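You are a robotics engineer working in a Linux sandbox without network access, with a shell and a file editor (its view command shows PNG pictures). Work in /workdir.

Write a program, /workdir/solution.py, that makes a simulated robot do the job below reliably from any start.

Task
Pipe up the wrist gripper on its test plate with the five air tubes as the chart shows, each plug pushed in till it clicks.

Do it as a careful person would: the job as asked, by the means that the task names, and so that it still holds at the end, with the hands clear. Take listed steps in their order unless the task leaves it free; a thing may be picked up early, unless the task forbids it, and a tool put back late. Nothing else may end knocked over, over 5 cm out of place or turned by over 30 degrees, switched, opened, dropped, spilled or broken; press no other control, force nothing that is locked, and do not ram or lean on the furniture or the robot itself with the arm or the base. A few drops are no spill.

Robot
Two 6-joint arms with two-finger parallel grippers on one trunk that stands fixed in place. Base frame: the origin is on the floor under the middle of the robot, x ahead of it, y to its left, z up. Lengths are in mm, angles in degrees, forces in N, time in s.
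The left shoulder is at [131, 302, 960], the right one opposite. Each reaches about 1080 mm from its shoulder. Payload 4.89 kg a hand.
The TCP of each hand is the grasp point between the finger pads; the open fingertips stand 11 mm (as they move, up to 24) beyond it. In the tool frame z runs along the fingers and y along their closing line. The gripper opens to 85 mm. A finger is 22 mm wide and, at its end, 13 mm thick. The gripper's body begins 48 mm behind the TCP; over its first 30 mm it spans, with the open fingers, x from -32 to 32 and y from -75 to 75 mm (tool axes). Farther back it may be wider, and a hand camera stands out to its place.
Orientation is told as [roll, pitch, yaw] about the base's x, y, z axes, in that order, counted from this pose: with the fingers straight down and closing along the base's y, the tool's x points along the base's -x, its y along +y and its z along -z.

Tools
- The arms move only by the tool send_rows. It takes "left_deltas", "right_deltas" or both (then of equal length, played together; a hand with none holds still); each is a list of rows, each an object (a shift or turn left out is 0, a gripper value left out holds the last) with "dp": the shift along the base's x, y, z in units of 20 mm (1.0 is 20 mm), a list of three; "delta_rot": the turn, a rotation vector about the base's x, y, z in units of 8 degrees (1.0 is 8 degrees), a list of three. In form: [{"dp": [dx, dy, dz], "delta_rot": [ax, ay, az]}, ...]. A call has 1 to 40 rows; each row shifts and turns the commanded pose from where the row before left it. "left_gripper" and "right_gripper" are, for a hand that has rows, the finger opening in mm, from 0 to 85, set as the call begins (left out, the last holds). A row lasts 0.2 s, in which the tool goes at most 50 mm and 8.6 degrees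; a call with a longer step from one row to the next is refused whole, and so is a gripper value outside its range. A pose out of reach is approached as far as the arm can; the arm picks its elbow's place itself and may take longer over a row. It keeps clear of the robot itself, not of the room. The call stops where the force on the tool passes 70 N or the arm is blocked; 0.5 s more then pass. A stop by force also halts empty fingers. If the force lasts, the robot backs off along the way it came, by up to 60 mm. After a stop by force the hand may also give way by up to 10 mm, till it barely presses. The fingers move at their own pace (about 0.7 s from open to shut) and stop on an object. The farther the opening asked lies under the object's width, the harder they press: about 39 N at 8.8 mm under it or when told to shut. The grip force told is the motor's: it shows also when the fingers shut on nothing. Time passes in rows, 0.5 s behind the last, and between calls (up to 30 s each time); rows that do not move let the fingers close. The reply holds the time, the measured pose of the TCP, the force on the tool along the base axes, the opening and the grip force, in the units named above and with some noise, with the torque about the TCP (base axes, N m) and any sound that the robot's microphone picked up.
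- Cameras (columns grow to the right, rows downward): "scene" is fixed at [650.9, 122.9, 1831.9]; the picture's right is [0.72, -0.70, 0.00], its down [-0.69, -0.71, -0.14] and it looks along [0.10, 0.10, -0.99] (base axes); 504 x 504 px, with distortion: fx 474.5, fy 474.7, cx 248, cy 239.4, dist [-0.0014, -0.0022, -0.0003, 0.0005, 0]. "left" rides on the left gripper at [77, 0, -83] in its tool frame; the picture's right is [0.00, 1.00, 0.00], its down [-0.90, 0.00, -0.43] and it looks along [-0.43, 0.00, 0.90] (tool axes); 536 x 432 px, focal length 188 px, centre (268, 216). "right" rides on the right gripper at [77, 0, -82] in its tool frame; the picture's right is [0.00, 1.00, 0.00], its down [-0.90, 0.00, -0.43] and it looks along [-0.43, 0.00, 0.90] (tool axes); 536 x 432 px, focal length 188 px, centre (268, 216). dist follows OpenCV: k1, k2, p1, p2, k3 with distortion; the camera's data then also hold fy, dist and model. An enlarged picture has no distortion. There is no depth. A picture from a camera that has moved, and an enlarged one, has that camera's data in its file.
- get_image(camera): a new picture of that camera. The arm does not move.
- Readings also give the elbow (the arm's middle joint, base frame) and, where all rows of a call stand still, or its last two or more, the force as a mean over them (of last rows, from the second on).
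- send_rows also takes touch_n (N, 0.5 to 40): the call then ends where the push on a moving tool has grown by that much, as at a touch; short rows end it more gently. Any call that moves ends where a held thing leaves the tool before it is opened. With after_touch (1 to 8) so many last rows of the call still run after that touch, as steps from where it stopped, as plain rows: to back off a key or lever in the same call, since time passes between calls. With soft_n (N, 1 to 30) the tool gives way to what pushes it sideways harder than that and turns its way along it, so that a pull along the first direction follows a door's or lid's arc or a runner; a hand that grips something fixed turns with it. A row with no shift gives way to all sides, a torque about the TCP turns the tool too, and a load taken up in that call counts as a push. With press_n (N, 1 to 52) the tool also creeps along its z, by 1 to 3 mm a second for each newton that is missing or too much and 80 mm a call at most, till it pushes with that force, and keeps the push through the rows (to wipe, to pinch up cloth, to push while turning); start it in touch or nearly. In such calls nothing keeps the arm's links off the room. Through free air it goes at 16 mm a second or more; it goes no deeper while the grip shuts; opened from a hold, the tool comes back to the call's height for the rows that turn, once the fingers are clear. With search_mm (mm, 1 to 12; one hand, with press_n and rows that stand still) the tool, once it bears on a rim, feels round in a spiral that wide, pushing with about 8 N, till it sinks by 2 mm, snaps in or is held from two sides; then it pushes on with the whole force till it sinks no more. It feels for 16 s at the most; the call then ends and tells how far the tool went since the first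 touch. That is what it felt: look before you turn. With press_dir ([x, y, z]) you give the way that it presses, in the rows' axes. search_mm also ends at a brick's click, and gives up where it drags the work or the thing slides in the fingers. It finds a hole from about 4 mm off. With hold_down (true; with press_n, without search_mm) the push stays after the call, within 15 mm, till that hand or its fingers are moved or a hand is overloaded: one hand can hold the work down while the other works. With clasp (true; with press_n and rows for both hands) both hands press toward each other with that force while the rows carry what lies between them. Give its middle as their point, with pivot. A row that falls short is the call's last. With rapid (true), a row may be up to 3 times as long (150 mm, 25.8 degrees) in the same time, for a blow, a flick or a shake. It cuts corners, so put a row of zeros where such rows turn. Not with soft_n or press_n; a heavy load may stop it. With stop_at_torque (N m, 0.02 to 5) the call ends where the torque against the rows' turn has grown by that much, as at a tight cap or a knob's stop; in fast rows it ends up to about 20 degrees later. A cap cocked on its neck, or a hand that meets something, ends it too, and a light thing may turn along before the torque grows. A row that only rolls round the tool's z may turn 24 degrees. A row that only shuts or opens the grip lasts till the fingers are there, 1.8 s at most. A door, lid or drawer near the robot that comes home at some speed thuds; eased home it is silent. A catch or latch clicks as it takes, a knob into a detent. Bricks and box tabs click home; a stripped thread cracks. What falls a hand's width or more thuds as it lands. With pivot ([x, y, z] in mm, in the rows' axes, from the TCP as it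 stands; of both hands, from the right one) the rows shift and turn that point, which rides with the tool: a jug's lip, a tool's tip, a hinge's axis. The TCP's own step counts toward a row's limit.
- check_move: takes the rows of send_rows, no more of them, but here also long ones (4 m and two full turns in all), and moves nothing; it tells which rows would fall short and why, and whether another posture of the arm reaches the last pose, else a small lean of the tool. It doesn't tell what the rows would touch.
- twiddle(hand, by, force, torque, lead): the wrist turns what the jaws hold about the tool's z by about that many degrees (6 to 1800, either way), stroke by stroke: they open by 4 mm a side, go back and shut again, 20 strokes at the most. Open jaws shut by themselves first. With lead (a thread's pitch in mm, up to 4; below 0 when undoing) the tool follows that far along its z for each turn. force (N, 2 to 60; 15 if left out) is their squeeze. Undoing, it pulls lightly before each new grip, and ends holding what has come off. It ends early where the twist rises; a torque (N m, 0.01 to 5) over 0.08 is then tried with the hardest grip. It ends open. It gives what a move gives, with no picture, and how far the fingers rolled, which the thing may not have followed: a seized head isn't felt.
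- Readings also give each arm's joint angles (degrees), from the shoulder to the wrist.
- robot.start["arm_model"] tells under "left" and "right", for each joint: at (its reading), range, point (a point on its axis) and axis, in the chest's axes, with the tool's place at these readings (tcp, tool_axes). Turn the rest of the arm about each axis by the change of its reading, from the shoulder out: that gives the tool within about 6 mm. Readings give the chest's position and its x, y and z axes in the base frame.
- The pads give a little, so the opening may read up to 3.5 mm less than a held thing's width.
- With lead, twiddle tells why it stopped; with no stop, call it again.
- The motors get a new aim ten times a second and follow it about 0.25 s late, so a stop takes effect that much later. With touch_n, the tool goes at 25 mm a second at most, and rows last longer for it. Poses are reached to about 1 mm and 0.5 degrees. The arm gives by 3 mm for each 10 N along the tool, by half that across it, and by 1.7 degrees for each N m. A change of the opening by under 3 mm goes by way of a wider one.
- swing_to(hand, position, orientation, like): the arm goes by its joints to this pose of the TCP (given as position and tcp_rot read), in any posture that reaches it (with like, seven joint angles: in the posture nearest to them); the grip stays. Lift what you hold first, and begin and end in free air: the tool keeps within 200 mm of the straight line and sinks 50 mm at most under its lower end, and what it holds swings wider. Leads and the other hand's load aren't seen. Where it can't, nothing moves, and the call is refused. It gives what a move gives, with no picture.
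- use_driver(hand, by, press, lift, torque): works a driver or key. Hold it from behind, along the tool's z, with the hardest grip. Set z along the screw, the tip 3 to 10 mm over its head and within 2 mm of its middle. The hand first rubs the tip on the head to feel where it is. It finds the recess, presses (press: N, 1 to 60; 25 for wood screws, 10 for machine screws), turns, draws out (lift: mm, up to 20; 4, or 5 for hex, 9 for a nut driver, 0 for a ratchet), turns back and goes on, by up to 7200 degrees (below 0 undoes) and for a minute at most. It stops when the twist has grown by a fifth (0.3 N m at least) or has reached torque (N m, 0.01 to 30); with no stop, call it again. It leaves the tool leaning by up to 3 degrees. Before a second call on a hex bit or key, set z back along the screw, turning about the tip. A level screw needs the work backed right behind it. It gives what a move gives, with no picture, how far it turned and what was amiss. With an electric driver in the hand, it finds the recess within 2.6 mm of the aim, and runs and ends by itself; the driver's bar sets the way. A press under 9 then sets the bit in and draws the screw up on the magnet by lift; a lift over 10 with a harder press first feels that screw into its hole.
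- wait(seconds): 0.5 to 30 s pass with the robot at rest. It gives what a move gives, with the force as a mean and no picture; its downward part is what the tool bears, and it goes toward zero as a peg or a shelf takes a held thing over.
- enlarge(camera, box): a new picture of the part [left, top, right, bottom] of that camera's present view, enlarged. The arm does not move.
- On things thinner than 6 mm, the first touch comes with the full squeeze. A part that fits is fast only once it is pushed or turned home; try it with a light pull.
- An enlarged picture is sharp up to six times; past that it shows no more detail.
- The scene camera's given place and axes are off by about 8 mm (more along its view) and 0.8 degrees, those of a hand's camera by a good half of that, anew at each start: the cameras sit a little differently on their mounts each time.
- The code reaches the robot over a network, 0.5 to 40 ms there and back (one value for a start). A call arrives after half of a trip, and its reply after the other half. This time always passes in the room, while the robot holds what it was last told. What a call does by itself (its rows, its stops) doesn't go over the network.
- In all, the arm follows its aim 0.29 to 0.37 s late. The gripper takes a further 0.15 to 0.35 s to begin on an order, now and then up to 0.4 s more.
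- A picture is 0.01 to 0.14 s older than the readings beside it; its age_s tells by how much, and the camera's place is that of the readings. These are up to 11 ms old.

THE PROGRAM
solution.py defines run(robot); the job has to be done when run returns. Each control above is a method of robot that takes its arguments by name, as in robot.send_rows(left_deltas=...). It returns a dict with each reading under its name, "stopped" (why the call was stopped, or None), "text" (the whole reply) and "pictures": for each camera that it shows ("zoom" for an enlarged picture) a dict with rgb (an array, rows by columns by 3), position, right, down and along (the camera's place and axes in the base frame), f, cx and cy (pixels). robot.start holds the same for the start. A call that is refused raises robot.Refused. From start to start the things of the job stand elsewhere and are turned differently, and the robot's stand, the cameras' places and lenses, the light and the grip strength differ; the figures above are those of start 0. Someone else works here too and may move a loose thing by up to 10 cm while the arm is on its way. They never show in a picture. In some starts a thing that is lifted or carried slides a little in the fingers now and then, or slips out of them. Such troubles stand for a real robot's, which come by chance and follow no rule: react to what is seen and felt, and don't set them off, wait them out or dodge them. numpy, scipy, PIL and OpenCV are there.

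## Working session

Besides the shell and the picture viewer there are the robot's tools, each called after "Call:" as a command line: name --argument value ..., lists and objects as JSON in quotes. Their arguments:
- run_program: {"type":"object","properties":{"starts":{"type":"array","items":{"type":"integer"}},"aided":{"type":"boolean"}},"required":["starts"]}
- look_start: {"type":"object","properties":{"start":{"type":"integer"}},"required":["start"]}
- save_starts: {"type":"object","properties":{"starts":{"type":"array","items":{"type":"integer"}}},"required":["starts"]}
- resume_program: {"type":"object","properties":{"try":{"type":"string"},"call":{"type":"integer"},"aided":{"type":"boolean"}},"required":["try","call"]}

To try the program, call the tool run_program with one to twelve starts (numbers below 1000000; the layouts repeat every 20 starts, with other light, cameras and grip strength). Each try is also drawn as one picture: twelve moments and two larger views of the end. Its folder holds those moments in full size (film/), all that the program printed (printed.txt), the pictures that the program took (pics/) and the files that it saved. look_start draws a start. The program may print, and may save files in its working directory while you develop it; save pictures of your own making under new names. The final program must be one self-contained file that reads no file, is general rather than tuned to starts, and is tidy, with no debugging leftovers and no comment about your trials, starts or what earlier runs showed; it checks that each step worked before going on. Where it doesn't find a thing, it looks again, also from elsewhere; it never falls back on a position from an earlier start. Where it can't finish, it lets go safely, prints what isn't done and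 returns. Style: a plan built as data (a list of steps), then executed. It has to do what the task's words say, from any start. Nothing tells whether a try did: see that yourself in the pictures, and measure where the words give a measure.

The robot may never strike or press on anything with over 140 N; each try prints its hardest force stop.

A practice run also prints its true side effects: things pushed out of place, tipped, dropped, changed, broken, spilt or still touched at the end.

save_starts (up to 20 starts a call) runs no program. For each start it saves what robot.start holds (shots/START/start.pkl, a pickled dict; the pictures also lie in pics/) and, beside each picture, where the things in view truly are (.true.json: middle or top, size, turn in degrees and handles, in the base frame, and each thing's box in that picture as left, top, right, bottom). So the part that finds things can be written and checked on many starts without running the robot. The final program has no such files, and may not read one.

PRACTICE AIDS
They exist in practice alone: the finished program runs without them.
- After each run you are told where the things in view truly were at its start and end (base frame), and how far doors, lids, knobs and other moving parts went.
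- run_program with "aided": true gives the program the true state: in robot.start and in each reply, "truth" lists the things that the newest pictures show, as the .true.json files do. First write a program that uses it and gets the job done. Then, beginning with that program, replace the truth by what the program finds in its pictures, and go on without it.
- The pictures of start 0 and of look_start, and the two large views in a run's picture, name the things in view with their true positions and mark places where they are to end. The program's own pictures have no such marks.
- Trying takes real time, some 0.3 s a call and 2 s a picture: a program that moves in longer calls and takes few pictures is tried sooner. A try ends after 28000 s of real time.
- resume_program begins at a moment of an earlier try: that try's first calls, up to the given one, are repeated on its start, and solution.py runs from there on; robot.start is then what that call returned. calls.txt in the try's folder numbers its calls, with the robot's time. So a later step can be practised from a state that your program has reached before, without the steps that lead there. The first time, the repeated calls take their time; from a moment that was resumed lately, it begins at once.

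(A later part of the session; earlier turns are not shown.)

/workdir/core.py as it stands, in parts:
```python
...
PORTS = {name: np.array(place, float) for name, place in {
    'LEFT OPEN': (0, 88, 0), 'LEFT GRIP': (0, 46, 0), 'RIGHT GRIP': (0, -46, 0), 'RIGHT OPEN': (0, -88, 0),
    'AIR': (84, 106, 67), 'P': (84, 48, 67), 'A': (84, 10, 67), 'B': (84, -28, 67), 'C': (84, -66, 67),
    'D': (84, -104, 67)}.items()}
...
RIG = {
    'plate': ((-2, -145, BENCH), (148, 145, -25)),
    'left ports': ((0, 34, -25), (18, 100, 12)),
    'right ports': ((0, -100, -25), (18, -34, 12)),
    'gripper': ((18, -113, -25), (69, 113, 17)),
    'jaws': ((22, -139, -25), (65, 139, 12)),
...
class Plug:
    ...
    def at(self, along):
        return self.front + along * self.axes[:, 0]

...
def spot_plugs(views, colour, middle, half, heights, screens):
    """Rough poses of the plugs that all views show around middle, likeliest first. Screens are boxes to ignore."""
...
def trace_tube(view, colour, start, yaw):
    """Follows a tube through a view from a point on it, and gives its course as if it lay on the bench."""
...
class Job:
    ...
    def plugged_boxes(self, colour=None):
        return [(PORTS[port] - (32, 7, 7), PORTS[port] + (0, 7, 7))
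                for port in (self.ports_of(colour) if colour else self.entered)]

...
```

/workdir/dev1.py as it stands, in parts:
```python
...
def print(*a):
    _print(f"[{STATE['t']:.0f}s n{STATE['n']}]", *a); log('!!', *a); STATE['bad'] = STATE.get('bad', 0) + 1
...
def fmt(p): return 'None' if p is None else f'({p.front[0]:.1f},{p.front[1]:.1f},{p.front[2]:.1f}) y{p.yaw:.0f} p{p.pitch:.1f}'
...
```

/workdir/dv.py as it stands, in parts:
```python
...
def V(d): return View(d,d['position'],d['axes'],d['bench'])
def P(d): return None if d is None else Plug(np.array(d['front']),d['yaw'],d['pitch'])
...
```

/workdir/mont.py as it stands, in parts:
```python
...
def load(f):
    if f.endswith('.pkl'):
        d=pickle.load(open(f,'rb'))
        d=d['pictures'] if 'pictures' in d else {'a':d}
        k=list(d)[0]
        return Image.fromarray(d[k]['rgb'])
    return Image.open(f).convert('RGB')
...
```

```bash
cd /workdir; sed -n 400,770p src/e_job.py
```

```text
        pulls = self.slides(colour, course, pinch_costs, space, waiting * np.sign(course[[0, -1], 1].sum()))
        if waiting and is_short(colour) and not anchored:  # slid along, it is apt to hook into a longer tube's bend
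            pulls = [replace(pull, cost=pull.cost + 400) for pull in pulls]
            pulls += self.hoists(colour, course, pinch_costs, space)
        return pulls

    def can_pull(self, grasp, pull):
        shift = (pull.goal + pull.lead - pull.point) * (1, 1, 0)
        way = [(grasp.position + pull.lift * Z + share * shift, turn(0, 0, share * pull.twist) @ grasp.axes)
               for share in (0, 0.25, 0.5, 0.75, 1)]
        return (all(self.is_clear(*pose, TUBE_OPENING) for pose in way[1:])
                and self.is_clear(way[-1][0] - pull.lead - (pull.lift - DRAG_HEIGHT) * Z, way[-1][1], TUBE_OPENING)
                and grasp.arm.reaches(*way[0]) and grasp.arm.reaches(*way[-1])
                and grasp.arm.reaches(pull.goal + CLEAR_HEIGHT * Z, way[-1][1]))

    def choose_pull(self, pulls, wanted):
        """The first of the pulls that a hand can make, and its grasp."""
        for pull in pulls:
            if pull.colour != wanted or self.barrel_grasp(pull.plug):
                grasps = filter(None, [self.tube_grasp(arm, pull.point, pull.yaw) for arm in self.arms])
                for grasp in sorted(grasps, key=lambda grasp: grasp.lean):
                    if self.can_pull(grasp, pull):
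                        return pull, grasp
        return None, None

    def make_pull(self, pull, grasp):
        arm, axes = grasp.arm, turn(0, 0, pull.twist) @ grasp.axes
        arm.travel(grasp.position + LOOK_HEIGHT * Z, grasp.axes, rest=1, grip=TUBE_OPENING)
        found = fit_tube(arm.look(pull.point, 2.5), pull.colour, pull.point, pull.yaw)
        grasp = found and self.tube_grasp(arm, *found)
        if not grasp:
            raise Trouble('the tube is no longer there')
        self.take(grasp, TUBE_OPENING, (0.8, 5.5))
        floor = arm.aim[0][2] + 4
        arm.nudge(pull.lift * Z, step=20)
        start = arm.aim[0]
        if arm.move(np.r_[(pull.goal + pull.lead)[:2], start[2]], axes, step=15, touch_n=10):
            arm.move(np.r_[pull.goal[:2], floor], step=10, touch_n=5)
        else:  # the tube has come taut
            arm.nudge(0.3 * (start - arm.aim[0]), step=15)
            arm.move(np.r_[arm.aim[0][:2], floor], step=10, touch_n=5)
        self.last_seen[pull.colour] = pull.plug.front

    def drag(self, wanted, courses, view, surcharge=lambda pull: 0):
        """Pinches one of these tubes and takes it to a free place. Tells whether it found a way."""
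        middle = np.concatenate(list(courses.values()))[:, 1].mean()
        views = [view, self.overlook(view.position - np.copysign(130, view.position[1]) * Y, middle)]
        pulls = [pull for colour, course in courses.items()
                 for pull in self.pulls(colour, raise_course(course, views, colour), views, colour != wanted)]
        pull, grasp = self.choose_pull(sorted(pulls, key=lambda pull: pull.cost + surcharge(pull)), wanted)
        if not pull:
            return False
        self.pinched.append(pull.point)
        if grasp.arm is self.right:
            self.left.park()
        try:
            self.make_pull(pull, grasp)
        finally:
            self.let_go(grasp.arm, TUBE_OPENING, SHED_HEIGHT if self.entered else CLEAR_HEIGHT)
            if grasp.arm is self.right:
                self.right.park()
        return True

    def clear_lane(self, wanted, view):
        """Pulls a tube aside that would be buried under those that go in before it. Tells whether it did."""
        def is_in_lane(colour, course):
            return (within(course, [LANE], 30) if is_short(colour) else within(course[[2, -2]], [LANE])).any()

        courses = self.courses_of([other for other in other_colours(wanted) if not self.ports_of(other)], view)
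        courses = {colour: course for colour, course in courses.items()
                   if len(course) > 20 and is_in_lane(colour, course)}
        return bool(courses) and self.drag(wanted, courses, view)

    def make_room(self, wanted):
        for _ in range(3):
            try:
                if not self.clear_lane(wanted, self.overlook(LOOKOUTS[1], LOOKOUTS[1][1] + 40)):
                    return
            except Trouble as trouble:
                print(f'Clearing the bench in front of the rig: {trouble}.')

    def inner_first(self, colour, plugs, view):
        """Of a tube's two loose plugs the one next to the port is to go in first: the other then trails outside.

        The way that the tube bends tells which leg is the left one, since the legs may lie crossed.
        """
        if len(plugs) < 2:
            return plugs
        first, second = plugs
        legs = [trace_tube(view, colour, plug.at(-31), plug.yaw + 180) for plug in plugs]
        side = np.diff([bending(leg[:int(0.75 * TUBE_LENGTHS[colour] / PACE)]) for leg in legs])[0]
        if abs(side) < 120:
            side = (second.front - first.front) @ first.axes[:, 1]
        return plugs if side * ((first.front + second.front) / 2 - self.mouth)[1] > 0 else plugs[::-1]

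    def takeable(self, plugs, tried, choosy):
        """Those of a tube's loose plugs that the hand should get at where they lie."""
        if choosy and len(plugs) == 2:
            plugs = plugs[:1] if np.linalg.norm(plugs[0].at(HOLD) - plugs[1].at(HOLD)) > 25 else []
        return [plug for plug in plugs if self.barrel_grasp(plug) and not count_near(plug.front, tried, 20)]

    def untangle(self, colour, plugs, view, stuck, choosy):
        """Makes a pull if a tube is stuck where it lies, or if another one covers it. Tells whether it did."""
        def surcharge(pull):  # it is best to lift the upper tube off, close to the crossing
            if pull.colour == colour:
                return 0 if stuck else 150
            crossing = course[cdist(course, covering[pull.colour]).min(1).argmin()]
            return 1.5 * max(np.linalg.norm(pull.point - crossing) - 60, 0)

        course = self.free_course(colour, plugs, view)
        if course is None:
            return False
        covering = self.covering_tubes(colour, course, view) if choosy else {}
        return bool(covering or stuck) and self.drag(colour, {colour: course, **covering}, view, surcharge)

    def fetch(self, colour):
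        """Ends with a plug of this colour in the left hand, and gives its pose as it was taken."""
        tried, phantoms = [], []  # places at which no plug could be taken, and at which there was none
        for attempt in range(14):
            sighting, choosy = self.search(colour, phantoms), attempt < 5
            plugs = self.inner_first(colour, sighting.plugs, sighting.view)
            options = self.takeable(plugs, tried, choosy)
            try:
                if attempt < 3 and self.clear_lane(colour, sighting.view):
                    tried = []
                elif self.untangle(colour, options or plugs, sighting.view, not options, choosy):
                    tried = []
                elif options:
                    tried.append(options[0].front)
                    plug = self.pick(options[0], colour)
                    if plug:
                        return plug
                    phantoms.append(options[0].front)
                elif plugs:
                    tried, phantoms = [], phantoms + [plug.front for plug in plugs]
                else:
                    break
            except Trouble as trouble:
                print(f'Taking the {colour} tube: {trouble}.')
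                self.let_go(self.left)
        raise Trouble(f'no {colour} plug could be taken')

    # Plugging in

    def carry(self, position, axes=None, step=25, **options):
        arrived = self.left.move(position, axes, step=step, **options)
        if self.left.width < 10:
            raise Trouble('the plug slipped out of the fingers')
        if not arrived:
            raise Trouble('the hand was stopped on its way')

    @staticmethod
    def hand_pose(held, tip):
        """The hand's pose that lays a held plug level along the ports, its stem's tip at a point."""
        return tip - turn(0, held.pitch, 0) @ held.at(STEM_LENGTH), attitude(tilt=-held.pitch)

    def cruising_height(self, port):
        """The height at which the hand takes a plug over the tubes that are in, to a port."""
        return max(PORTS[other][2] for other in (port, *self.entered)) + 43

    def bring(self, held, port):
        """Carries a plug to the front of a port. It comes in from the side, so that the other end lags behind."""
        position, axes = self.hand_pose(held, PORTS[port] - STAND_OFF * X)
        here, height = self.left.pose[0], self.cruising_height(port)
        corner = np.array([position[0] - 12, here[1], height])
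        self.carry((*here[:2], max(height, here[2] + 45)), step=15)
        if self.left.reaches(corner + 20 * X, axes):
            self.carry(corner, axes)
        self.carry((corner[0], position[1], height), axes)
        self.carry(position + 25 * Z, step=15)
        self.carry(position, step=5, touch_n=12)

    def hold_view(self, held):
        """A close view of the plug between the fingers, in the hand's axes: forward, left, up."""
        arm = self.left
        view = arm.look(arm.pose[0] + arm.pose[1] @ DOWN @ held.at(-6), 6)
        view.position, view.axes = arm.camera(np.zeros(3), DOWN)
        return view

    @staticmethod
    def check_hold(view, held, colour):
        """Measures how the plug sits between the fingers now."""
        fitted, match = fit_held(held, view, colour)
        if match < 0.55 or not -24 < fitted.pitch < 14:
            raise Trouble('the plug has slid too far in the fingers')
        shift = (fitted.at(STEM_LENGTH) - held.at(STEM_LENGTH)) * (1, 0, 1)
        sight = unit((held.at(STEM_LENGTH) - view.position) * (1, 0, 1))
        across = shift - (shift @ sight) * sight  # one view tells little about depth
        if np.linalg.norm(across) < 1.2 and np.linalg.norm(shift) < 4 and abs(fitted.pitch - held.pitch) < 3.5:
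            return Plug(held.front + across, 0.0, held.pitch)
        return Plug(fitted.front * (1, 0, 1), 0.0, fitted.pitch)

    def shake_off(self, position, axes, side, duck):
        """Gets a tube on this side of the stem out of the way, by ducking under it or by brushing it aside."""
        brush = [(0, 0, 35), (0, -45 * side, 35), (0, -45 * side, -4), (0, 0, -4)]
        if duck or not self.is_clear(position + brush[2], axes):
            brush = [(-40, 0, 0), (-40, 0, -8), (0, 0, -8)]
        for offset in brush:
            self.carry(position + offset, axes, step=8, touch_n=12)

    def line_up(self, held, colour, port):
        """Holds the plug before a port, with no tube caught under its stem. Gives its pose between the fingers."""
        snags = 0
        for _ in range(5):
            view = self.hold_view(held)
            held, before = self.check_hold(view, held, colour), held
            position, axes = self.hand_pose(held, PORTS[port] - STAND_OFF * X)
            if not self.left.reaches(position + (STAND_OFF + 25) * X, axes):
                raise Trouble('the plug has turned too far in the fingers')
            side = snagged_side(view, held, colour)
            if side and snags < 3:
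                self.shake_off(position, axes, side, duck=snags == 1)
                snags += 1
            elif np.linalg.norm(held.at(STEM_LENGTH) - before.at(STEM_LENGTH)) < 3:
                break
            self.carry(position, axes, step=5)
        return held

    def enter(self, held, colour, port):
        """Puts the plug's stem into a port. Gives the hand's place at which the stem entered."""
        arm = self.left
        for attempt in range(3):
            held = self.line_up(held, colour, port)
            position, axes = self.hand_pose(held, PORTS[port])
            self.carry(position - 4 * X, axes, step=5, rest=1)
            arm.settle_at(position - 4 * X, (1.0, 0.4, 0.4))
            self.carry(arm.aim[0] + 8 * X, step=2, rest=2)
            if attempt and arm.force[0] < -9:
                arm.nudge(-5 * X, step=2)
                arm.nudge(0 * X, rest=4, press_n=4, press_dir=list(self.frame.axes[:, 0]), search_mm=5)
                arm.move(arm.aim[0] + (arm.aim[1] - axes) @ DOWN @ held.at(STEM_LENGTH), axes, rest=2)
            if (arm.pose[0] - position)[0] > 1.5 and arm.force[0] > -9:
                return position
            self.carry(arm.aim[0] + (position[0] - STAND_OFF - arm.aim[0][0]) * X, step=3)
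            self.carry(position - STAND_OFF * X, axes)
        raise Trouble('the stem did not find the bore')

    def push(self, port, depth):
        """Pushes along the port till the hand is sent to depth, listens for the click, and lets go."""
        arm, clicks = self.left, self.left.clicks
        arm.nudge((depth - arm.pose[0][0]) * X, step=2, rest=2)
        arm.nudge((0.15 * arm.force[0] - 0.5) * X, step=3)
        if arm.clicks > clicks:
            self.clicked.add(port)
        self.let_go(arm)

    def lay_down(self, port, side):
        """Lays what the left hand holds on the bench beside the rig."""
        arm, axes = self.left, attitude(50 * side)
        spot, height = np.array([-60, 200 * side, BENCH + FINGERTIP + 3]), self.cruising_height(port)
        arm.move((arm.aim[0][0] - 5, arm.aim[0][1], max(height, arm.aim[0][2])), step=10)
        arm.move((*spot[:2], height), axes, step=25)
        arm.move(spot + 25 * Z, step=25)
        arm.move(spot, step=5, touch_n=5)

    def seat_gaps(self, ports):
        """How far the barrels in these ports stand off their mouths; None for one that doesn't show."""
        middle = np.mean([PORTS[port] for port in ports], 0) - 15 * X
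        views = []
        for side in (1, -1):
            self.left.travel(middle + (-10, 50 * side, 120), DOWN, rest=1, grip=85)
            views.append(self.left.look(middle, 2.5 if len(ports) == 1 else 1.5))
        gaps = {}
        for port in ports:
            fits = [fit_plug(Plug(PORTS[port] - gap * X, 0.0), views, self.entered[port]) for gap in (0, 8)]
            plug, match = max(fits, key=lambda fit: fit[1])
            offset = PORTS[port] - plug.front
            gaps[port] = offset[0] if match > 0.35 and np.linalg.norm(offset[1:]) < 4 else None
        return gaps

    def press_home(self, port):
        """Pushes a plug that sticks in its port home by its tail, with the fingers nearly shut round the tube."""
        arm, gap = self.left, self.seat_gaps([port])[port]
        if gap is None or gap > STEM_LENGTH:
            del self.entered[port]
            raise Trouble('the plug is not in its port')
        home = PORTS[port] + (-29.2 - FINGER_HALF_WIDTH, 0, 17.5)
        start = home - (gap + 4) * X
        arm.travel(start + 30 * Z, DOWN, grip=20)
        arm.move(start, step=5, touch_n=10)
        arm.settle_at(start, 0.7)
        arm.grip(9)
        self.push(port, home[0] + OVERDRIVE)
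        if port not in self.clicked:
            gap = self.seat_gaps([port])[port]
            if gap is None or gap > 1.5:
                raise Trouble('the plug did not click')
            self.clicked.add(port)

    def connect(self, colour, port):
        if port not in self.entered:
            self.mouth = PORTS[port]
            self.leans = [lean for lean in LEANS if self.left.reaches(self.mouth + (13, 0, 18), attitude(tilt=lean))]
            plug = self.fetch(colour)
            position, axes = self.left.pose
            forward, _, up = (axes @ DOWN).T @ plug.axes[:, 0]
            held = Plug((axes @ DOWN).T @ (plug.front - position) * (1, 0, 1), 0.0, np.degrees(np.arctan2(up, forward)))
            try:
                self.bring(held, port)
                position = self.enter(held, colour, port)
            except Trouble:
                if self.left.width > 1.5:
                    self.lay_down(port, np.sign(plug.front[1]))
                raise
            self.entered[port] = colour
            self.push(port, position[0] + STEM_LENGTH + OVERDRIVE)
        if port not in self.clicked:
            self.press_home(port)

    def inspect(self):
        """Looks over all plugs, and strikes off those that are no longer home. Tubes may hide one that is."""
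        def is_off(gap):
            return self.left.pops + self.right.pops > 0 if gap is None else gap > 3

        for height in sorted({PORTS[port][2] for port in self.clicked}):
            gaps = self.seat_gaps([port for port in PORTS if port in self.clicked and PORTS[port][2] == height])
            for port, gap in gaps.items():
                if is_off(gap) and is_off(self.seat_gaps([port])[port]):
                    self.clicked.remove(port)

    # The whole job

    def open_steps(self, steps):
        return [(colour, port) for colour, port in steps if port not in self.clicked]

    def execute(self, steps):
        """Does the steps in order; one that fails is tried again after the others."""
        for _ in range(3):
            failed = set()
            for colour, port in self.open_steps(steps):
                try:
                    if colour not in failed:
                        self.connect(colour, port)
                except (Trouble, self.robot.Refused) as trouble:
                    print(f'The {colour} tube to {port}: {trouble}.')
                    failed.add(colour)
                    self.let_go(self.left)

    def finish(self):
        for arm in (self.right, self.left):
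            self.let_go(arm)
            arm.park()


def run(robot):
    job, steps = Job(robot), [step for stage in PLAN for step in stage]
    try:
        job.locate_rig()
        job.calibrate_right()
        job.make_room(steps[0][0])
        for stage in PLAN:
            job.execute(stage)
        job.inspect()
        for _ in range(2):
            if job.open_steps(steps):
                job.execute(steps)
                job.inspect()
    except (Trouble, robot.Refused) as trouble:
        print(f'Stopping: {trouble}.')
    finally:
        job.finish()
    for colour, port in job.open_steps(steps):
        print(f'Not done: the {colour} tube to {port}.')
```

```bash
cd /workdir; cat t16.py; cat t13.py; cat dv.py; cat lg.sh; cat top2.py; cat w5.py; ls runs | tail -15; ls runs/033_start150 | tail -20
```

```text
from dv import *
ims=[]
for s in sys.argv[2:]:
    fs=sorted(glob.glob(f'runs/{sys.argv[1]}_start{s}/*_over.pkl'))[-5:]
    best=min(fs,key=lambda f:abs(load(f)['view']['position'][1]));d=load(best);v=V(d['view'])
    ims.append(topview(v,xr=(-200,170),yr=(-200,200),res=1.0,z=0,tag=best[5:]))
mont(ims,'v/a.png',4,1,rot=False)
from dv import *
ims=[]
for a in sys.argv[1:]:
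    r,ns=a.split(':')
    for n in ns.split(','):
        f=glob.glob(f'runs/{r.replace("/","*start")}/{int(n):03d}_*.pkl')[0];d=load(f);tag=f[5:-4]+' '+d['colour']
        for v in (d.get('views') or [d['view']])[-2:]:
            im=np.ascontiguousarray(draw(V(v),[P(d.get('est'))]));cv2.putText(im,tag,(2,12),0,0.4,(255,0,255));ims.append(im)
mont(ims,'v/a.png',3,1,rot=False)
from core import *
import pickle,glob,sys
from mont import mont
np.set_printoptions(precision=1,suppress=True,linewidth=200)
def V(d): return View(d,d['position'],d['axes'],d['bench'])
def P(d): return None if d is None else Plug(np.array(d['front']),d['yaw'],d['pitch'])
def load(f): return pickle.load(open(f,'rb'))
def fmt(p): return 'None' if p is None else f'({p.front[0]:.1f},{p.front[1]:.1f},{p.front[2]:.1f}) y{p.yaw:.0f} p{p.pitch:.1f}'
def topview(v,xr=(-240,240),yr=(-420,500),res=1.2,z=-28,tag=''):
    pl=grid(np.arange(xr[1],xr[0],-res),np.arange(yr[1],yr[0],-res),[z])[:,:,0]
    im=np.ascontiguousarray(v.read(v.rgb,pl).astype(np.uint8));cv2.putText(im,tag,(2,12),0,0.4,(255,0,255));return im
def draw(v,plugs,circles=(BARREL,STEM),sc=1):
    im=cv2.resize(v.rgb.astype(np.uint8),None,fx=sc,fy=sc,interpolation=cv2.INTER_CUBIC)
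    for p,col in zip(plugs,[(255,0,255),(255,255,255),(0,255,0),(255,128,0)]*9):
        if p is None: continue
        for c in circles:
            for u,w in v.project(p.front+outline(v,p,c,50)[0]@p.axes.T): cv2.circle(im,(int(round((u+.5)*sc-.5)),int(round((w+.5)*sc-.5))),0,col)
    return im
if __name__=='__main__':
    ims=[]
    for f in sys.argv[2:]:
        f=glob.glob(f'runs/{sys.argv[1]}*/{int(f):03d}_*.pkl')[0];d=load(f);tag=f.split('/')[-1]+' '+d['colour']
        if 'over' in f:
            v=V(d['view']);y=v.position[1];ims.append(topview(v,yr=(y-320,y+320),tag=tag))
        else:
            for v in d.get('views') or [d['view']]:
                im=np.ascontiguousarray(draw(V(v),[P(d.get('est'))])[::-1,::-1]);cv2.putText(im,tag,(2,12),0,0.4,(255,0,255));ims.append(im)
    mont(ims,'v/a.png',3,1,rot=False)
grep -v "push by\|held\| tube \[\| course \|^rig" runs/$1*start$2/log.txt | grep -v "take left lean [05] at.*w 1[34]\|take.* w [23]\.[0-9]" | sed 's/-26.0//g; s/,-26,/,/g; s/stopped in row/row/; s/: the force on the tool changed.*//; s/  */ /g' | cut -c1-${3:-140}
from dv import *
ims=[]
for a in sys.argv[1:]:
    r,ns=a.split(':')
    for n in ns.split(','):
        f=glob.glob(f'runs/{r.replace("/","*start")}/{int(n):03d}_*.pkl')[0];d=load(f);tag=f[5:-4]+' '+d['colour']
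        if 'over' in f or 'course' in f:
            v=V(d['view'] if 'over' in f else d['views'][0]);y=v.position[1];im=topview(v,yr=(y-320,y+320),xr=(-270,230),res=1.6,tag=tag)
            px=lambda p:(int((y+320-p[1])/1.6),int((230-p[0])/1.6))
            for p in d.get('ests',[]): cv2.circle(im,px(P(p).front),3,(255,0,255))
            for c in d.get('courses',[]):
                for q in c: cv2.circle(im,px(v.onto(q,-28)),1,(255,int(np.clip((q[2]+31)*4,0,255)),255))
            ims.append(im)
        else:
            for v in (d.get('views') or [d['view']])[-2:]:
                im=cv2.resize(np.ascontiguousarray(draw(V(v),[P(d.get('est'))])[::-1,::-1]),(400,322),interpolation=cv2.INTER_AREA);cv2.putText(im,tag,(2,12),0,0.4,(255,0,255));ims.append(im)
mont(ims,'v/a.png',4,1,rot=False)
from dv import *
class Fake: pass
r=Fake();r.start=load('shots/0/start.pkl');job=Job(r);job.frame.origin=np.array([816,180,773.]);job.arms.append(job.right)
if __name__=='__main__':
  for port in PORTS:
    out=[]
    for tilt in (-8,-4,-2,0,2,4,8):
        held=Plug(turn(0,tilt,0)@np.array([15.5,0,0])+[0,0,-17.5],0,-tilt);p,a=job.hand_pose(held,PORTS[port])
        m=max([-99]+[x for x in range(-20,80,5) if job.left.reaches(p+x*X,a)]);out.append(m)
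    print(port,out)
  d=load('runs/014_start20/079_course.pkl');job.entered=d['entered'];c=d['courses'][0];print(c[:24].round(0).tolist())
  yaws=bearing(np.gradient(c,axis=0))
  for i in range(1,22): print(i,round(yaws[i]),bool(job.tube_grasp(job.left,c[i],yaws[i])),end=' | ')
  pulls=sorted(job.pulls('blue',c,[V(v) for v in d['views']]),key=lambda p:p.cost)
  for p in pulls[:8]: print(round(p.cost),p.point,p.goal,round(p.twist),fmt(p.plug),bool(job.tube_grasp(job.left,p.point,p.yaw)),bool(job.barrel_grasp(p.plug,leans=(0,8))))
032_start129
032_start130
032_start137
033_start140
033_start141
033_start144
033_start146
033_start147
033_start150
033_start151
033_start152
033_start154
033_start156
033_start158
033_start159
021_over.pkl
022_close.pkl
023_held.pkl
024_over.pkl
025_over.pkl
026_close.pkl
027_over.pkl
028_over.pkl
029_over.pkl
030_over.pkl
031_over.pkl
calib.pkl
calls.txt
film
film.png
log.txt
pics
printed.txt
solution.py
wide2.pkl
```

View /workdir/v/a.png

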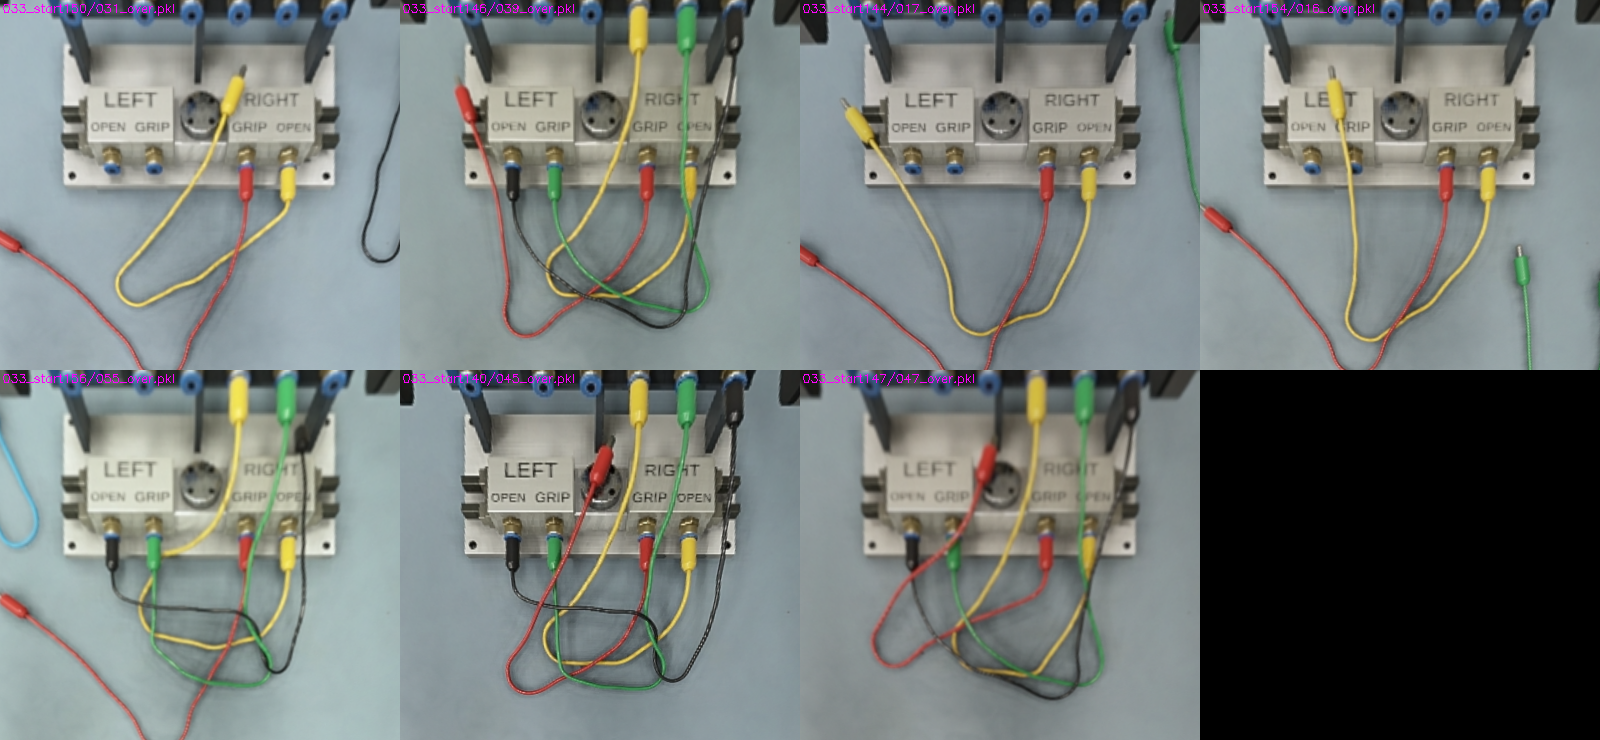

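```bash
cd /workdir; nproc; cat > y1.py <<'E'
from w5 import *
from multiprocessing import Pool
def on_rig(view, colour):
    screens = [RIG['manifold ports'], RIG['manifold'], *job.plugged_boxes(colour)]
    plugs = spot_plugs([view], colour, (35, 0), (70, 180), [24], screens)
    return [(p, len(trace_tube(view, colour, p.at(-31), p.yaw + 180))) for p in plugs]
def one(f):
    d=load(f);v=V(d['view']);job.entered=d['entered'];c=d['colour']
    r=on_rig(v,c)
    tr=[P(t) for t in d['truth'][c]];tr=[t for t in tr if all(np.linalg.norm(t.front-PORTS[k])>20 for k in job.entered)]
    return f,c,v.position[1],r,tr
if __name__=='__main__':
  if sys.argv[1]=='drop':
    for s in (150,146,144,154,156,140,147):
        for f in sorted(glob.glob(f'runs/033_start{s}/*_over.pkl'))[-5:]:
            f,c,y,r,tr=one(f);print(f[5:],c,round(y),[(fmt(p),round(float(p.score),2),n) for p,n in r],'| true',[(t.at(-8).round(),round(t.yaw),round(t.pitch)) for t in tr])
  else:
    fs=sorted(glob.glob('runs/03[12]_start*/*_over.pkl'));print(len(fs))
    with Pool(4) as p:
        for f,c,y,r,tr in p.imap(one,fs):
            r=[(p,n) for p,n in r if n>4]
            if r: print(f[5:],c,round(y),[(fmt(p),round(float(p.score),2),n) for p,n in r],'| true',[(t.at(-8).round(),round(t.yaw)) for t in tr])
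E
python3 y1.py drop; python3 y1.py all | cut -c1-220 | head -70
```

```text
2
033_start150/027_over.pkl yellow 265 [('(68.2,-38.2,24.0) y-30 p0.0', 1.16, 53), ('(30.5,-10.0,24.0) y135 p0.0', 1.04, 4)] | true [(array([ 59., -31.,  25.]), -25, 6)]
033_start150/028_over.pkl yellow -184 [('(69.5,-32.0,24.0) y-15 p0.0', 1.23, 60), ('(-35.0,-94.5,24.0) y-180 p0.0', 1.02, 2)] | true [(array([ 59., -31.,  25.]), -25, 6)]
033_start150/029_over.pkl yellow 385 [] | true [(array([ 59., -31.,  25.]), -25, 6)]
033_start150/030_over.pkl yellow -277 [('(66.5,-30.5,24.0) y-15 p0.0', 1.18, 23), ('(-36.5,-99.0,24.0) y-180 p0.0', 1.01, 2)] | true [(array([ 59., -31.,  25.]), -25, 6)]
033_start150/031_over.pkl yellow 15 [('(69.5,-32.0,24.0) y-15 p0.0', 1.1, 65), ('(-38.0,-79.5,24.0) y-180 p0.0', 0.97, 2)] | true [(array([ 59., -31.,  25.]), -25, 6)]
033_start146/035_over.pkl red 259 [('(62.0,138.5,24.0) y15 p0.0', 1.24, 52), ('(-11.5,-27.5,24.0) y-15 p0.0', 0.94, 1)] | true [(array([ 61., 132.,  12.]), 17, 4)]
033_start146/036_over.pkl red -192 [('(62.0,120.5,24.0) y15 p0.0', 1.06, 24), ('(-38.0,-57.0,24.0) y-180 p0.0', 0.84, 1)] | true [(array([ 61., 132.,  12.]), 17, 4)]
033_start146/037_over.pkl red 378 [('(63.5,143.0,24.0) y15 p0.0', 1.22, 28)] | true [(array([ 61., 132.,  12.]), 17, 4)]
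033_start146/038_over.pkl red -282 [] | true [(array([ 61., 132.,  12.]), 17, 4)]
033_start146/039_over.pkl red 9 [('(59.0,128.0,24.0) y15 p0.0', 1.08, 63), ('(-38.0,-42.0,24.0) y-180 p0.0', 0.92, 1)] | true [(array([ 61., 132.,  12.]), 17, 4)]
033_start144/013_over.pkl yellow 264 [('(42.7,146.2,24.0) y30 p0.0', 1.21, 34)] | true [(array([ 41., 139.,  14.]), 35, 7)]
033_start144/014_over.pkl yellow -187 [('(-35.0,-96.0,24.0) y-180 p0.0', 1.01, 2), ('(42.0,135.5,24.0) y45 p0.0', 0.9, 65), ('(10.3,111.8,24.0) y-150 p0.0', 0.88, 2), ('(5.5,-96.0,24.0) y0 p0.0', 0.68, 65)] | true [(array([ 41., 139.,  14.]), 35, 7)]
033_start144/015_over.pkl yellow 385 [('(39.7,147.8,24.0) y30 p0.0', 1.15, 17)] | true [(array([ 41., 139.,  14.]), 35, 7)]
033_start144/016_over.pkl yellow -276 [('(-36.5,-100.5,24.0) y-180 p0.0', 0.99, 2)] | true [(array([ 41., 139.,  14.]), 35, 7)]
033_start144/017_over.pkl yellow 13 [('(41.2,137.2,24.0) y30 p0.0', 1.1, 65), ('(-38.0,-81.0,24.0) y-180 p0.0', 0.99, 2)] | true [(array([ 41., 139.,  14.]), 35, 7)]
033_start154/012_over.pkl yellow 266 [('(65.5,58.5,24.0) y0 p0.0', 1.24, 36), ('(-15.0,68.0,24.0) y165 p0.0', 0.86, 9)] | true [(array([55., 61., 27.]), 9, 10)]
033_start154/013_over.pkl yellow -185 [('(66.5,65.0,24.0) y15 p0.0', 1.18, 64), ('(-35.0,-94.5,24.0) y-180 p0.0', 1.02, 2), ('(5.5,-94.5,24.0) y0 p0.0', 0.68, 64)] | true [(array([55., 61., 27.]), 9, 10)]
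033_start154/014_over.pkl yellow 385 [('(65.5,58.5,24.0) y0 p0.0', 1.2, 8), ('(-9.0,69.5,24.0) y165 p0.0', 0.85, 7)] | true [(array([55., 61., 27.]), 9, 10)]
033_start154/015_over.pkl yellow -275 [('(65.0,65.0,24.0) y15 p0.0', 1.16, 64), ('(-36.5,-99.0,24.0) y-180 p0.0', 1.0, 2)] | true [(array([55., 61., 27.]), 9, 10)]
033_start154/016_over.pkl yellow 16 [('(68.0,65.0,24.0) y15 p0.0', 1.13, 67), ('(-38.0,-79.5,24.0) y-180 p0.0', 0.97, 2), ('(-10.5,43.0,24.0) y-165 p0.0', 0.83, 9)] | true [(array([55., 61., 27.]), 9, 10)]
033_start156/051_over.pkl black -185 [('(22.0,-18.0,24.0) y-180 p0.0', 0.97, 55), ('(-37.5,65.5,24.0) y-165 p0.0', 0.92, 1), ('(85.0,-100.5,24.0) y0 p0.0', 0.91, 1), ('(48.5,-135.5,24.0) y-15 p0.0', 0.85, 1), ('(99.5,-126.5,24.0) y-15 p0.0', 0.83, 4), ('(81.0,-128.5,24.0) y-75 p0.0', 0.76, 5), ('(25.5,-138.5,24.0) y-45 p0.0', 0.75, 10), ('(-20.5,-64.0,24.0) y135 p0.0', 0.74, 4), ('(11.5,-100.5,24.0) y-180 p0.0', 0.73, 52), ('(52.8,-94.8,24.0) y60 p0.0', 0.71, 1), ('(-6.5,-99.0,24.0) y-180 p0.0', 0.66, 1)] | true [(array([ 96., -98.,   8.]), 26, -23)]
033_start156/052_over.pkl black 265 [('(-28.2,112.2,24.0) y120 p0.0', 0.88, 3), ('(10.3,144.8,24.0) y150 p0.0', 0.86, 4), ('(48.5,143.0,24.0) y15 p0.0', 0.84, 2), ('(57.5,0.5,24.0) y15 p0.0', 0.83, 9), ('(42.7,29.2,24.0) y30 p0.0', 0.79, 14), ('(45.0,114.5,24.0) y-75 p0.0', 0.77, 1), ('(2.0,-47.0,24.0) y-15 p0.0', 0.76, 1), ('(-12.0,74.0,24.0) y-75 p0.0', 0.73, 3)] | true [(array([ 96., -98.,   8.]), 26, -23)]
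033_start156/053_over.pkl black 385 [('(-29.5,113.0,24.0) y135 p0.0', 0.98, 3), ('(11.8,153.8,24.0) y150 p0.0', 0.83, 4), ('(54.5,132.5,24.0) y15 p0.0', 0.83, 17), ('(34.8,155.7,24.0) y120 p0.0', 0.81, 2), ('(20.5,118.5,24.0) y-90 p0.0', 0.8, 1), ('(-9.5,136.5,24.0) y90 p0.0', 0.68, 5)] | true [(array([ 96., -98.,   8.]), 26, -23)]
033_start156/054_over.pkl black -276 [('(22.3,-26.2,24.0) y-150 p0.0', 0.94, 2), ('(-36.2,60.8,24.0) y-150 p0.0', 0.92, 1), ('(101.2,-135.8,24.0) y-30 p0.0', 0.91, 4), ('(56.2,-6.8,24.0) y30 p0.0', 0.89, 2), ('(81.5,-108.5,24.0) y-15 p0.0', 0.89, 28), ('(44.0,-151.0,24.0) y15 p0.0', 0.85, 5), ('(19.0,-165.0,24.0) y-90 p0.0', 0.78, 1), ('(13.0,-100.5,24.0) y-180 p0.0', 0.75, 23), ('(54.0,-93.5,24.0) y75 p0.0', 0.74, 1)] | true [(array([ 96., -98.,   8.]), 26, -23)]
033_start156/055_over.pkl black 14 [('(22.5,-9.5,24.0) y-165 p0.0', 0.94, 37), ('(85.0,-96.0,24.0) y0 p0.0', 0.92, 3), ('(46.0,120.0,24.0) y0 p0.0', 0.89, 2), ('(42.5,-107.0,24.0) y-15 p0.0', 0.89, 59), ('(4.0,121.5,24.0) y-180 p0.0', 0.86, 2), ('(18.0,-127.0,24.0) y-75 p0.0', 0.85, 58), ('(-38.0,81.0,24.0) y-180 p0.0', 0.76, 1), ('(25.5,12.5,24.0) y165 p0.0', 0.69, 36)] | true [(array([ 96., -98.,   8.]), 26, -23)]
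033_start140/041_over.pkl red 260 [('(69.7,-11.2,24.0) y-30 p0.0', 1.14, 51), ('(32.0,18.5,24.0) y135 p0.0', 0.95, 4), ('(-16.2,-32.7,24.0) y-60 p0.0', 0.67, 1)] | true [(array([58., -2., 27.]), -22, 3)]
033_start140/042_over.pkl red -192 [('(-35.0,-57.0,24.0) y-180 p0.0', 0.97, 1), ('(62.0,2.5,24.0) y-15 p0.0', 0.78, 22)] | true [(array([58., -2., 27.]), -22, 3)]
033_start140/043_over.pkl red 379 [] | true [(array([58., -2., 27.]), -22, 3)]
033_start140/044_over.pkl red -279 [('(-36.5,-60.0,24.0) y-180 p0.0', 0.97, 1), ('(71.0,-2.5,24.0) y15 p0.0', 0.68, 1)] | true [(array([58., -2., 27.]), -22, 3)]
033_start140/045_over.pkl red 10 [('(74.0,-5.0,24.0) y-15 p0.0', 1.16, 64), ('(-10.0,-44.0,24.0) y-15 p0.0', 0.71, 65)] | true [(array([58., -2., 27.]), -22, 3)]
033_start147/043_over.pkl red 257 [('(69.5,8.5,24.0) y-15 p0.0', 1.18, 67), ('(-13.0,-29.0,24.0) y-15 p0.0', 0.87, 67)] | true [(array([59., 11., 26.]), -17, 0)]
033_start147/044_over.pkl red -193 [('(69.5,11.5,24.0) y-15 p0.0', 1.17, 21), ('(-37.5,-59.0,24.0) y-165 p0.0', 0.82, 1)] | true [(array([59., 11., 26.]), -17, 0)]
033_start147/045_over.pkl red 377 [] | true [(array([59., 11., 26.]), -17, 0)]
033_start147/046_over.pkl red -284 [('(66.5,14.5,24.0) y-15 p0.0', 0.97, 15)] | true [(array([59., 11., 26.]), -17, 0)]
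033_start147/047_over.pkl red 6 [('(72.5,8.5,24.0) y-15 p0.0', 1.19, 63), ('(-38.0,-42.0,24.0) y-180 p0.0', 0.93, 1)] | true [(array([59., 11., 26.]), -17, 0)]
223
032_start108/030_over.pkl black -182 [('(56.0,5.5,24.0) y-15 p0.0', 1.05, 9), ('(20.5,-16.5,24.0) y-180 p0.0', 0.98, 17), ('(47.0,-135.5,24.0) y-15 p0.0', 0.82, 12), ('(50.5,-118.5,24.0) y0 p0.0', 0.82, 9)] | true [(arra
032_start108/033_over.pkl black -184 [('(53.5,12.0,24.0) y0 p0.0', 1.01, 9), ('(22.0,-16.5,24.0) y-180 p0.0', 1.0, 56), ('(59.0,-11.5,24.0) y15 p0.0', 0.92, 9), ('(55.0,-117.0,24.0) y0 p0.0', 0.87, 10), ('(-3.0,-126.5,24
032_start108/036_over.pkl black -183 [('(22.0,-18.0,24.0) y-180 p0.0', 1.0, 13), ('(-11.0,67.5,24.0) y0 p0.0', 0.94, 29), ('(52.0,-118.5,24.0) y0 p0.0', 0.83, 9), ('(-1.5,-126.5,24.0) y-165 p0.0', 0.83, 14), ('(48.5,-137
032_start113/032_over.pkl black -195 [('(55.0,12.0,24.0) y0 p0.0', 1.1, 8), ('(21.0,-20.0,24.0) y-165 p0.0', 0.9, 16), ('(55.0,-117.0,24.0) y0 p0.0', 0.84, 9), ('(-3.5,-115.5,24.0) y-180 p0.0', 0.82, 14), ('(21.2,-148.2,
032_start113/035_over.pkl black -194 [('(53.5,10.5,24.0) y0 p0.0', 1.1, 8), ('(21.0,-21.5,24.0) y-165 p0.0', 0.91, 16), ('(59.0,-11.5,24.0) y15 p0.0', 0.9, 8), ('(53.0,-122.0,24.0) y-15 p0.0', 0.85, 9), ('(-0.5,-117.0,24
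032_start113/038_over.pkl black -194 [('(53.5,12.0,24.0) y0 p0.0', 1.04, 8), ('(18.0,-21.5,24.0) y-165 p0.0', 0.88, 16), ('(53.0,-122.0,24.0) y-15 p0.0', 0.87, 9), ('(-2.0,-115.5,24.0) y-180 p0.0', 0.83, 13), ('(50.0,-13
032_start113/056_over.pkl blue 258 [('(-23.0,90.0,24.0) y-90 p0.0', 0.72, 15)] | true [(array([-29., 201., -21.]), 125)]
032_start115/044_over.pkl black -198 [('(21.0,-21.5,24.0) y-165 p0.0', 0.94, 15), ('(51.5,-115.0,24.0) y15 p0.0', 0.86, 7), ('(48.5,-137.0,24.0) y-15 p0.0', 0.81, 7), ('(101.0,-128.0,24.0) y-15 p0.0', 0.79, 17), ('(53.5,
032_start115/048_over.pkl black -196 [('(53.5,10.5,24.0) y0 p0.0', 0.94, 8), ('(23.5,-16.5,24.0) y-180 p0.0', 0.91, 20), ('(-11.5,72.5,24.0) y15 p0.0', 0.85, 28), ('(53.0,-122.0,24.0) y-15 p0.0', 0.85, 11), ('(-3.5,-117.
032_start121/037_over.pkl black -197 [('(50.5,-121.5,24.0) y0 p0.0', 0.83, 9), ('(48.5,-137.0,24.0) y-15 p0.0', 0.79, 9)] | true [(array([  94., -270.,  -26.]), -30), (array([  98., -311.,  -26.]), -14)]
032_start121/040_over.pkl black -197 [('(19.5,-21.5,24.0) y-165 p0.0', 0.9, 16), ('(50.0,-115.0,24.0) y15 p0.0', 0.85, 10), ('(78.0,-129.5,24.0) y-165 p0.0', 0.84, 31), ('(50.0,-137.0,24.0) y-15 p0.0', 0.78, 10)] | true 
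032_start121/043_over.pkl black -195 [('(21.0,-21.5,24.0) y-165 p0.0', 0.92, 16), ('(-9.5,66.0,24.0) y0 p0.0', 0.92, 30), ('(48.5,-138.5,24.0) y-15 p0.0', 0.82, 7)] | true [(array([ -50., -212.,  -26.]), -55)]
032_start122/024_over.pkl green -193 [('(37.0,-174.0,24.0) y0 p0.0', 0.67, 58)] | true [(array([  59., -177.,  -26.]), -8), (array([  39., -248.,  -26.]), -10)]
032_start122/036_over.pkl black -192 [('(21.0,-21.5,24.0) y-165 p0.0', 0.94, 13), ('(-1.5,-125.0,24.0) y-165 p0.0', 0.88, 5), ('(53.0,-122.0,24.0) y-15 p0.0', 0.87, 5), ('(48.5,-137.0,24.0) y-15 p0.0', 0.82, 13)] | true 
032_start122/038_over.pkl black -192 [('(19.5,-20.0,24.0) y-165 p0.0', 0.92, 11), ('(53.0,-123.5,24.0) y-15 p0.0', 0.87, 8), ('(-1.5,-125.0,24.0) y-165 p0.0', 0.87, 14), ('(48.5,-137.0,24.0) y-15 p0.0', 0.85, 11)] | true
032_start122/041_over.pkl black -193 [('(19.5,-20.0,24.0) y-165 p0.0', 0.92, 42), ('(-1.5,-125.0,24.0) y-165 p0.0', 0.88, 14), ('(53.0,-122.0,24.0) y-15 p0.0', 0.87, 8), ('(48.5,-137.0,24.0) y-15 p0.0', 0.85, 12)] | true
032_start122/044_over.pkl black -194 [('(-11.5,71.0,24.0) y15 p0.0', 0.95, 28), ('(19.5,-21.5,24.0) y-165 p0.0', 0.92, 5), ('(-1.5,-126.5,24.0) y-165 p0.0', 0.88, 5), ('(53.0,-123.5,24.0) y-15 p0.0', 0.86, 8), ('(48.5,-1
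032_start123/029_over.pkl black -191 [('(22.5,-21.5,24.0) y-165 p0.0', 0.99, 13), ('(-3.0,-126.5,24.0) y-165 p0.0', 0.87, 14), ('(53.5,-118.5,24.0) y0 p0.0', 0.87, 9), ('(48.5,-137.0,24.0) y-15 p0.0', 0.82, 12), ('(55.0,
032_start123/030_over.pkl black 258 [('(18.0,20.5,24.0) y-165 p0.0', 0.81, 54)] | true [(array([  95., -294.,  -26.]), 28), (array([ 113., -328.,  -26.]), 28)]
032_start123/031_over.pkl black -190 [('(22.0,-18.0,24.0) y-180 p0.0', 0.98, 28), ('(-0.0,-126.5,24.0) y-165 p0.0', 0.87, 13), ('(53.5,-118.5,24.0) y0 p0.0', 0.85, 5), ('(48.5,-137.0,24.0) y-15 p0.0', 0.84, 11)] | true [
032_start123/032_over.pkl black 258 [('(18.0,19.0,24.0) y-165 p0.0', 0.84, 25), ('(-26.0,-6.0,24.0) y-180 p0.0', 0.68, 23)] | true [(array([  95., -294.,  -26.]), 28), (array([ 113., -328.,  -26.]), 28)]
032_start123/034_over.pkl black -283 [('(-15.5,-157.5,24.0) y-180 p0.0', 0.94, 25), ('(90.5,-122.0,24.0) y105 p0.0', 0.93, 18), ('(97.0,-160.5,24.0) y-90 p0.0', 0.91, 67), ('(54.5,-126.5,24.0) y-15 p0.0', 0.87, 5), ('(47
032_start123/037_over.pkl black -195 [('(22.5,-21.5,24.0) y-165 p0.0', 0.97, 14), ('(53.5,-118.5,24.0) y0 p0.0', 0.85, 9), ('(50.0,-137.0,24.0) y-15 p0.0', 0.79, 7), ('(55.0,9.0,24.0) y0 p0.0', 0.69, 7)] | true [(array([
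032_start123/041_over.pkl black -195 [('(21.0,-21.5,24.0) y-165 p0.0', 0.96, 24), ('(53.5,-118.5,24.0) y0 p0.0', 0.85, 8), ('(48.5,-137.0,24.0) y-15 p0.0', 0.8, 7)] | true [(array([ -44., -201.,  -26.]), -63)]
032_start123/047_over.pkl blue 262 [('(72.5,174.5,24.0) y15 p0.0', 1.11, 45)] | true [(array([ 95., 157., -24.]), 15)]
032_start123/050_over.pkl blue 131 [('(65.0,153.5,24.0) y15 p0.0', 0.91, 45)] | true [(array([ 88., 154., -25.]), 16)]
032_start125/044_over.pkl black -190 [('(55.0,12.0,24.0) y0 p0.0', 1.07, 5), ('(23.5,-18.0,24.0) y-180 p0.0', 0.97, 14), ('(-1.5,-126.5,24.0) y-165 p0.0', 0.85, 5), ('(52.0,-118.5,24.0) y0 p0.0', 0.84, 9), ('(19.5,-148.0
032_start125/047_over.pkl black -190 [('(23.5,-18.0,24.0) y-180 p0.0', 0.98, 40), ('(53.5,10.5,24.0) y0 p0.0', 0.92, 5), ('(50.5,-121.5,24.0) y0 p0.0', 0.85, 9), ('(-0.0,-126.5,24.0) y-165 p0.0', 0.84, 5), ('(105.7,-135.
032_start125/050_over.pkl black -189 [('(21.0,-21.5,24.0) y-165 p0.0', 0.97, 15), ('(55.0,9.0,24.0) y0 p0.0', 0.85, 8), ('(-0.0,-126.5,24.0) y-165 p0.0', 0.84, 14), ('(50.5,-121.5,24.0) y0 p0.0', 0.82, 5), ('(48.5,-137.0
032_start125/051_over.pkl black 261 [('(59.0,2.0,24.0) y15 p0.0', 0.81, 5), ('(37.5,30.5,24.0) y45 p0.0', 0.79, 7)] | true [(array([ -51., -206.,  -26.]), -53)]
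032_start126/027_over.pkl black -189 [('(23.5,-16.5,24.0) y-180 p0.0', 0.89, 16), ('(-1.5,-126.5,24.0) y-165 p0.0', 0.87, 14), ('(52.0,-118.5,24.0) y0 p0.0', 0.85, 8), ('(48.5,-137.0,24.0) y-15 p0.0', 0.76, 12), ('(55.0,
032_start126/030_over.pkl black -189 [('(23.5,-16.5,24.0) y-180 p0.0', 0.9, 17), ('(-1.5,-126.5,24.0) y-165 p0.0', 0.83, 5), ('(50.5,-121.5,24.0) y0 p0.0', 0.83, 9), ('(48.5,-137.0,24.0) y-15 p0.0', 0.82, 14), ('(53.5,10
032_start126/033_over.pkl black -190 [('(-10.0,71.0,24.0) y15 p0.0', 0.95, 29), ('(-0.0,-126.5,24.0) y-165 p0.0', 0.84, 14), ('(50.5,-121.5,24.0) y0 p0.0', 0.82, 8), ('(48.5,-137.0,24.0) y-15 p0.0', 0.78, 7), ('(53.5,10.
032_start127/029_over.pkl black -192 [('(55.0,10.5,24.0) y0 p0.0', 1.06, 5), ('(19.5,-21.5,24.0) y-165 p0.0', 0.9, 14), ('(60.5,-11.5,24.0) y15 p0.0', 0.85, 10), ('(-1.5,-125.0,24.0) y-165 p0.0', 0.75, 23), ('(-4.5,7.0,2
032_start127/032_over.pkl black -191 [('(56.5,10.5,24.0) y0 p0.0', 1.04, 10), ('(23.5,-18.0,24.0) y-180 p0.0', 0.89, 20), ('(-17.0,13.5,24.0) y-180 p0.0', 0.84, 25), ('(56.5,-117.0,24.0) y0 p0.0', 0.83, 9), ('(-3.0,-125.
032_start127/036_over.pkl black -189 [('(55.0,10.5,24.0) y0 p0.0', 1.06, 8), ('(23.5,-18.0,24.0) y-180 p0.0', 0.9, 44), ('(-3.0,-126.5,24.0) y-165 p0.0', 0.82, 14), ('(55.0,-118.5,24.0) y0 p0.0', 0.82, 9), ('(-14.0,15.0,
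032_start129/020_over.pkl black -188 [('(55.0,10.5,24.0) y0 p0.0', 1.05, 8), ('(22.0,-18.0,24.0) y-180 p0.0', 0.98, 17), ('(-0.0,-126.5,24.0) y-165 p0.0', 0.85, 13), ('(53.0,-123.5,24.0) y-15 p0.0', 0.85, 9), ('(48.5,-13
032_start129/023_over.pkl black -187 [('(23.5,-18.0,24.0) y-180 p0.0', 0.95, 44), ('(-0.0,-126.5,24.0) y-165 p0.0', 0.86, 14), ('(50.5,-121.5,24.0) y0 p0.0', 0.85, 11), ('(48.5,-137.0,24.0) y-15 p0.0', 0.8, 9)] | true [(
032_start129/026_over.pkl black -186 [('(23.5,-18.0,24.0) y-180 p0.0', 0.97, 40), ('(-10.0,72.5,24.0) y15 p0.0', 0.95, 30), ('(1.5,-126.5,24.0) y-165 p0.0', 0.88, 13), ('(48.5,-137.0,24.0) y-15 p0.0', 0.85, 9), ('(99.5,-
032_start129/027_over.pkl black 264 [('(42.7,30.8,24.0) y30 p0.0', 0.76, 9)] | true [(array([ -46., -204.,  -26.]), -53)]
032_start130/006_over.pkl yellow 258 [('(80.5,172.5,24.0) y0 p0.0', 0.94, 58)] | true [(array([ 94., 237., -26.]), 10), (array([103., 161., -26.]), 7)]
032_start130/062_over.pkl black -191 [('(22.0,-16.5,24.0) y-180 p0.0', 0.93, 8), ('(78.0,-129.5,24.0) y-165 p0.0', 0.66, 38)] | true [(array([ 157., -238.,  -26.]), -15), (array([ 148., -275.,  -26.]), -15)]
032_start130/065_over.pkl black -191 [('(23.5,-18.0,24.0) y-180 p0.0', 0.97, 38), ('(54.5,4.0,24.0) y-15 p0.0', 0.93, 8), ('(50.5,-121.5,24.0) y0 p0.0', 0.86, 9), ('(101.0,-126.5,24.0) y-15 p0.0', 0.79, 16), ('(50.0,-137
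032_start130/069_over.pkl black -192 [('(53.5,12.0,24.0) y0 p0.0', 0.96, 8), ('(20.5,-16.5,24.0) y-180 p0.0', 0.94, 16), ('(-8.5,72.5,24.0) y15 p0.0', 0.87, 28), ('(-1.5,-126.5,24.0) y-165 p0.0', 0.86, 5), ('(53.0,-123.5
032_start137/026_over.pkl black -190 [('(55.0,9.0,24.0) y0 p0.0', 0.96, 7), ('(100.5,-152.5,24.0) y-75 p0.0', 0.92, 23), ('(19.5,-21.5,24.0) y-165 p0.0', 0.91, 17), ('(47.0,-140.5,24.0) y15 p0.0', 0.85, 6), ('(-3.0,5.5,2
032_start137/029_over.pkl black -188 [('(55.0,9.0,24.0) y0 p0.0', 0.94, 7), ('(-35.0,67.5,24.0) y-180 p0.0', 0.89, 11), ('(100.5,-151.0,24.0) y-75 p0.0', 0.87, 18), ('(47.0,-140.5,24.0) y15 p0.0', 0.87, 21), ('(47.0,-51.
```

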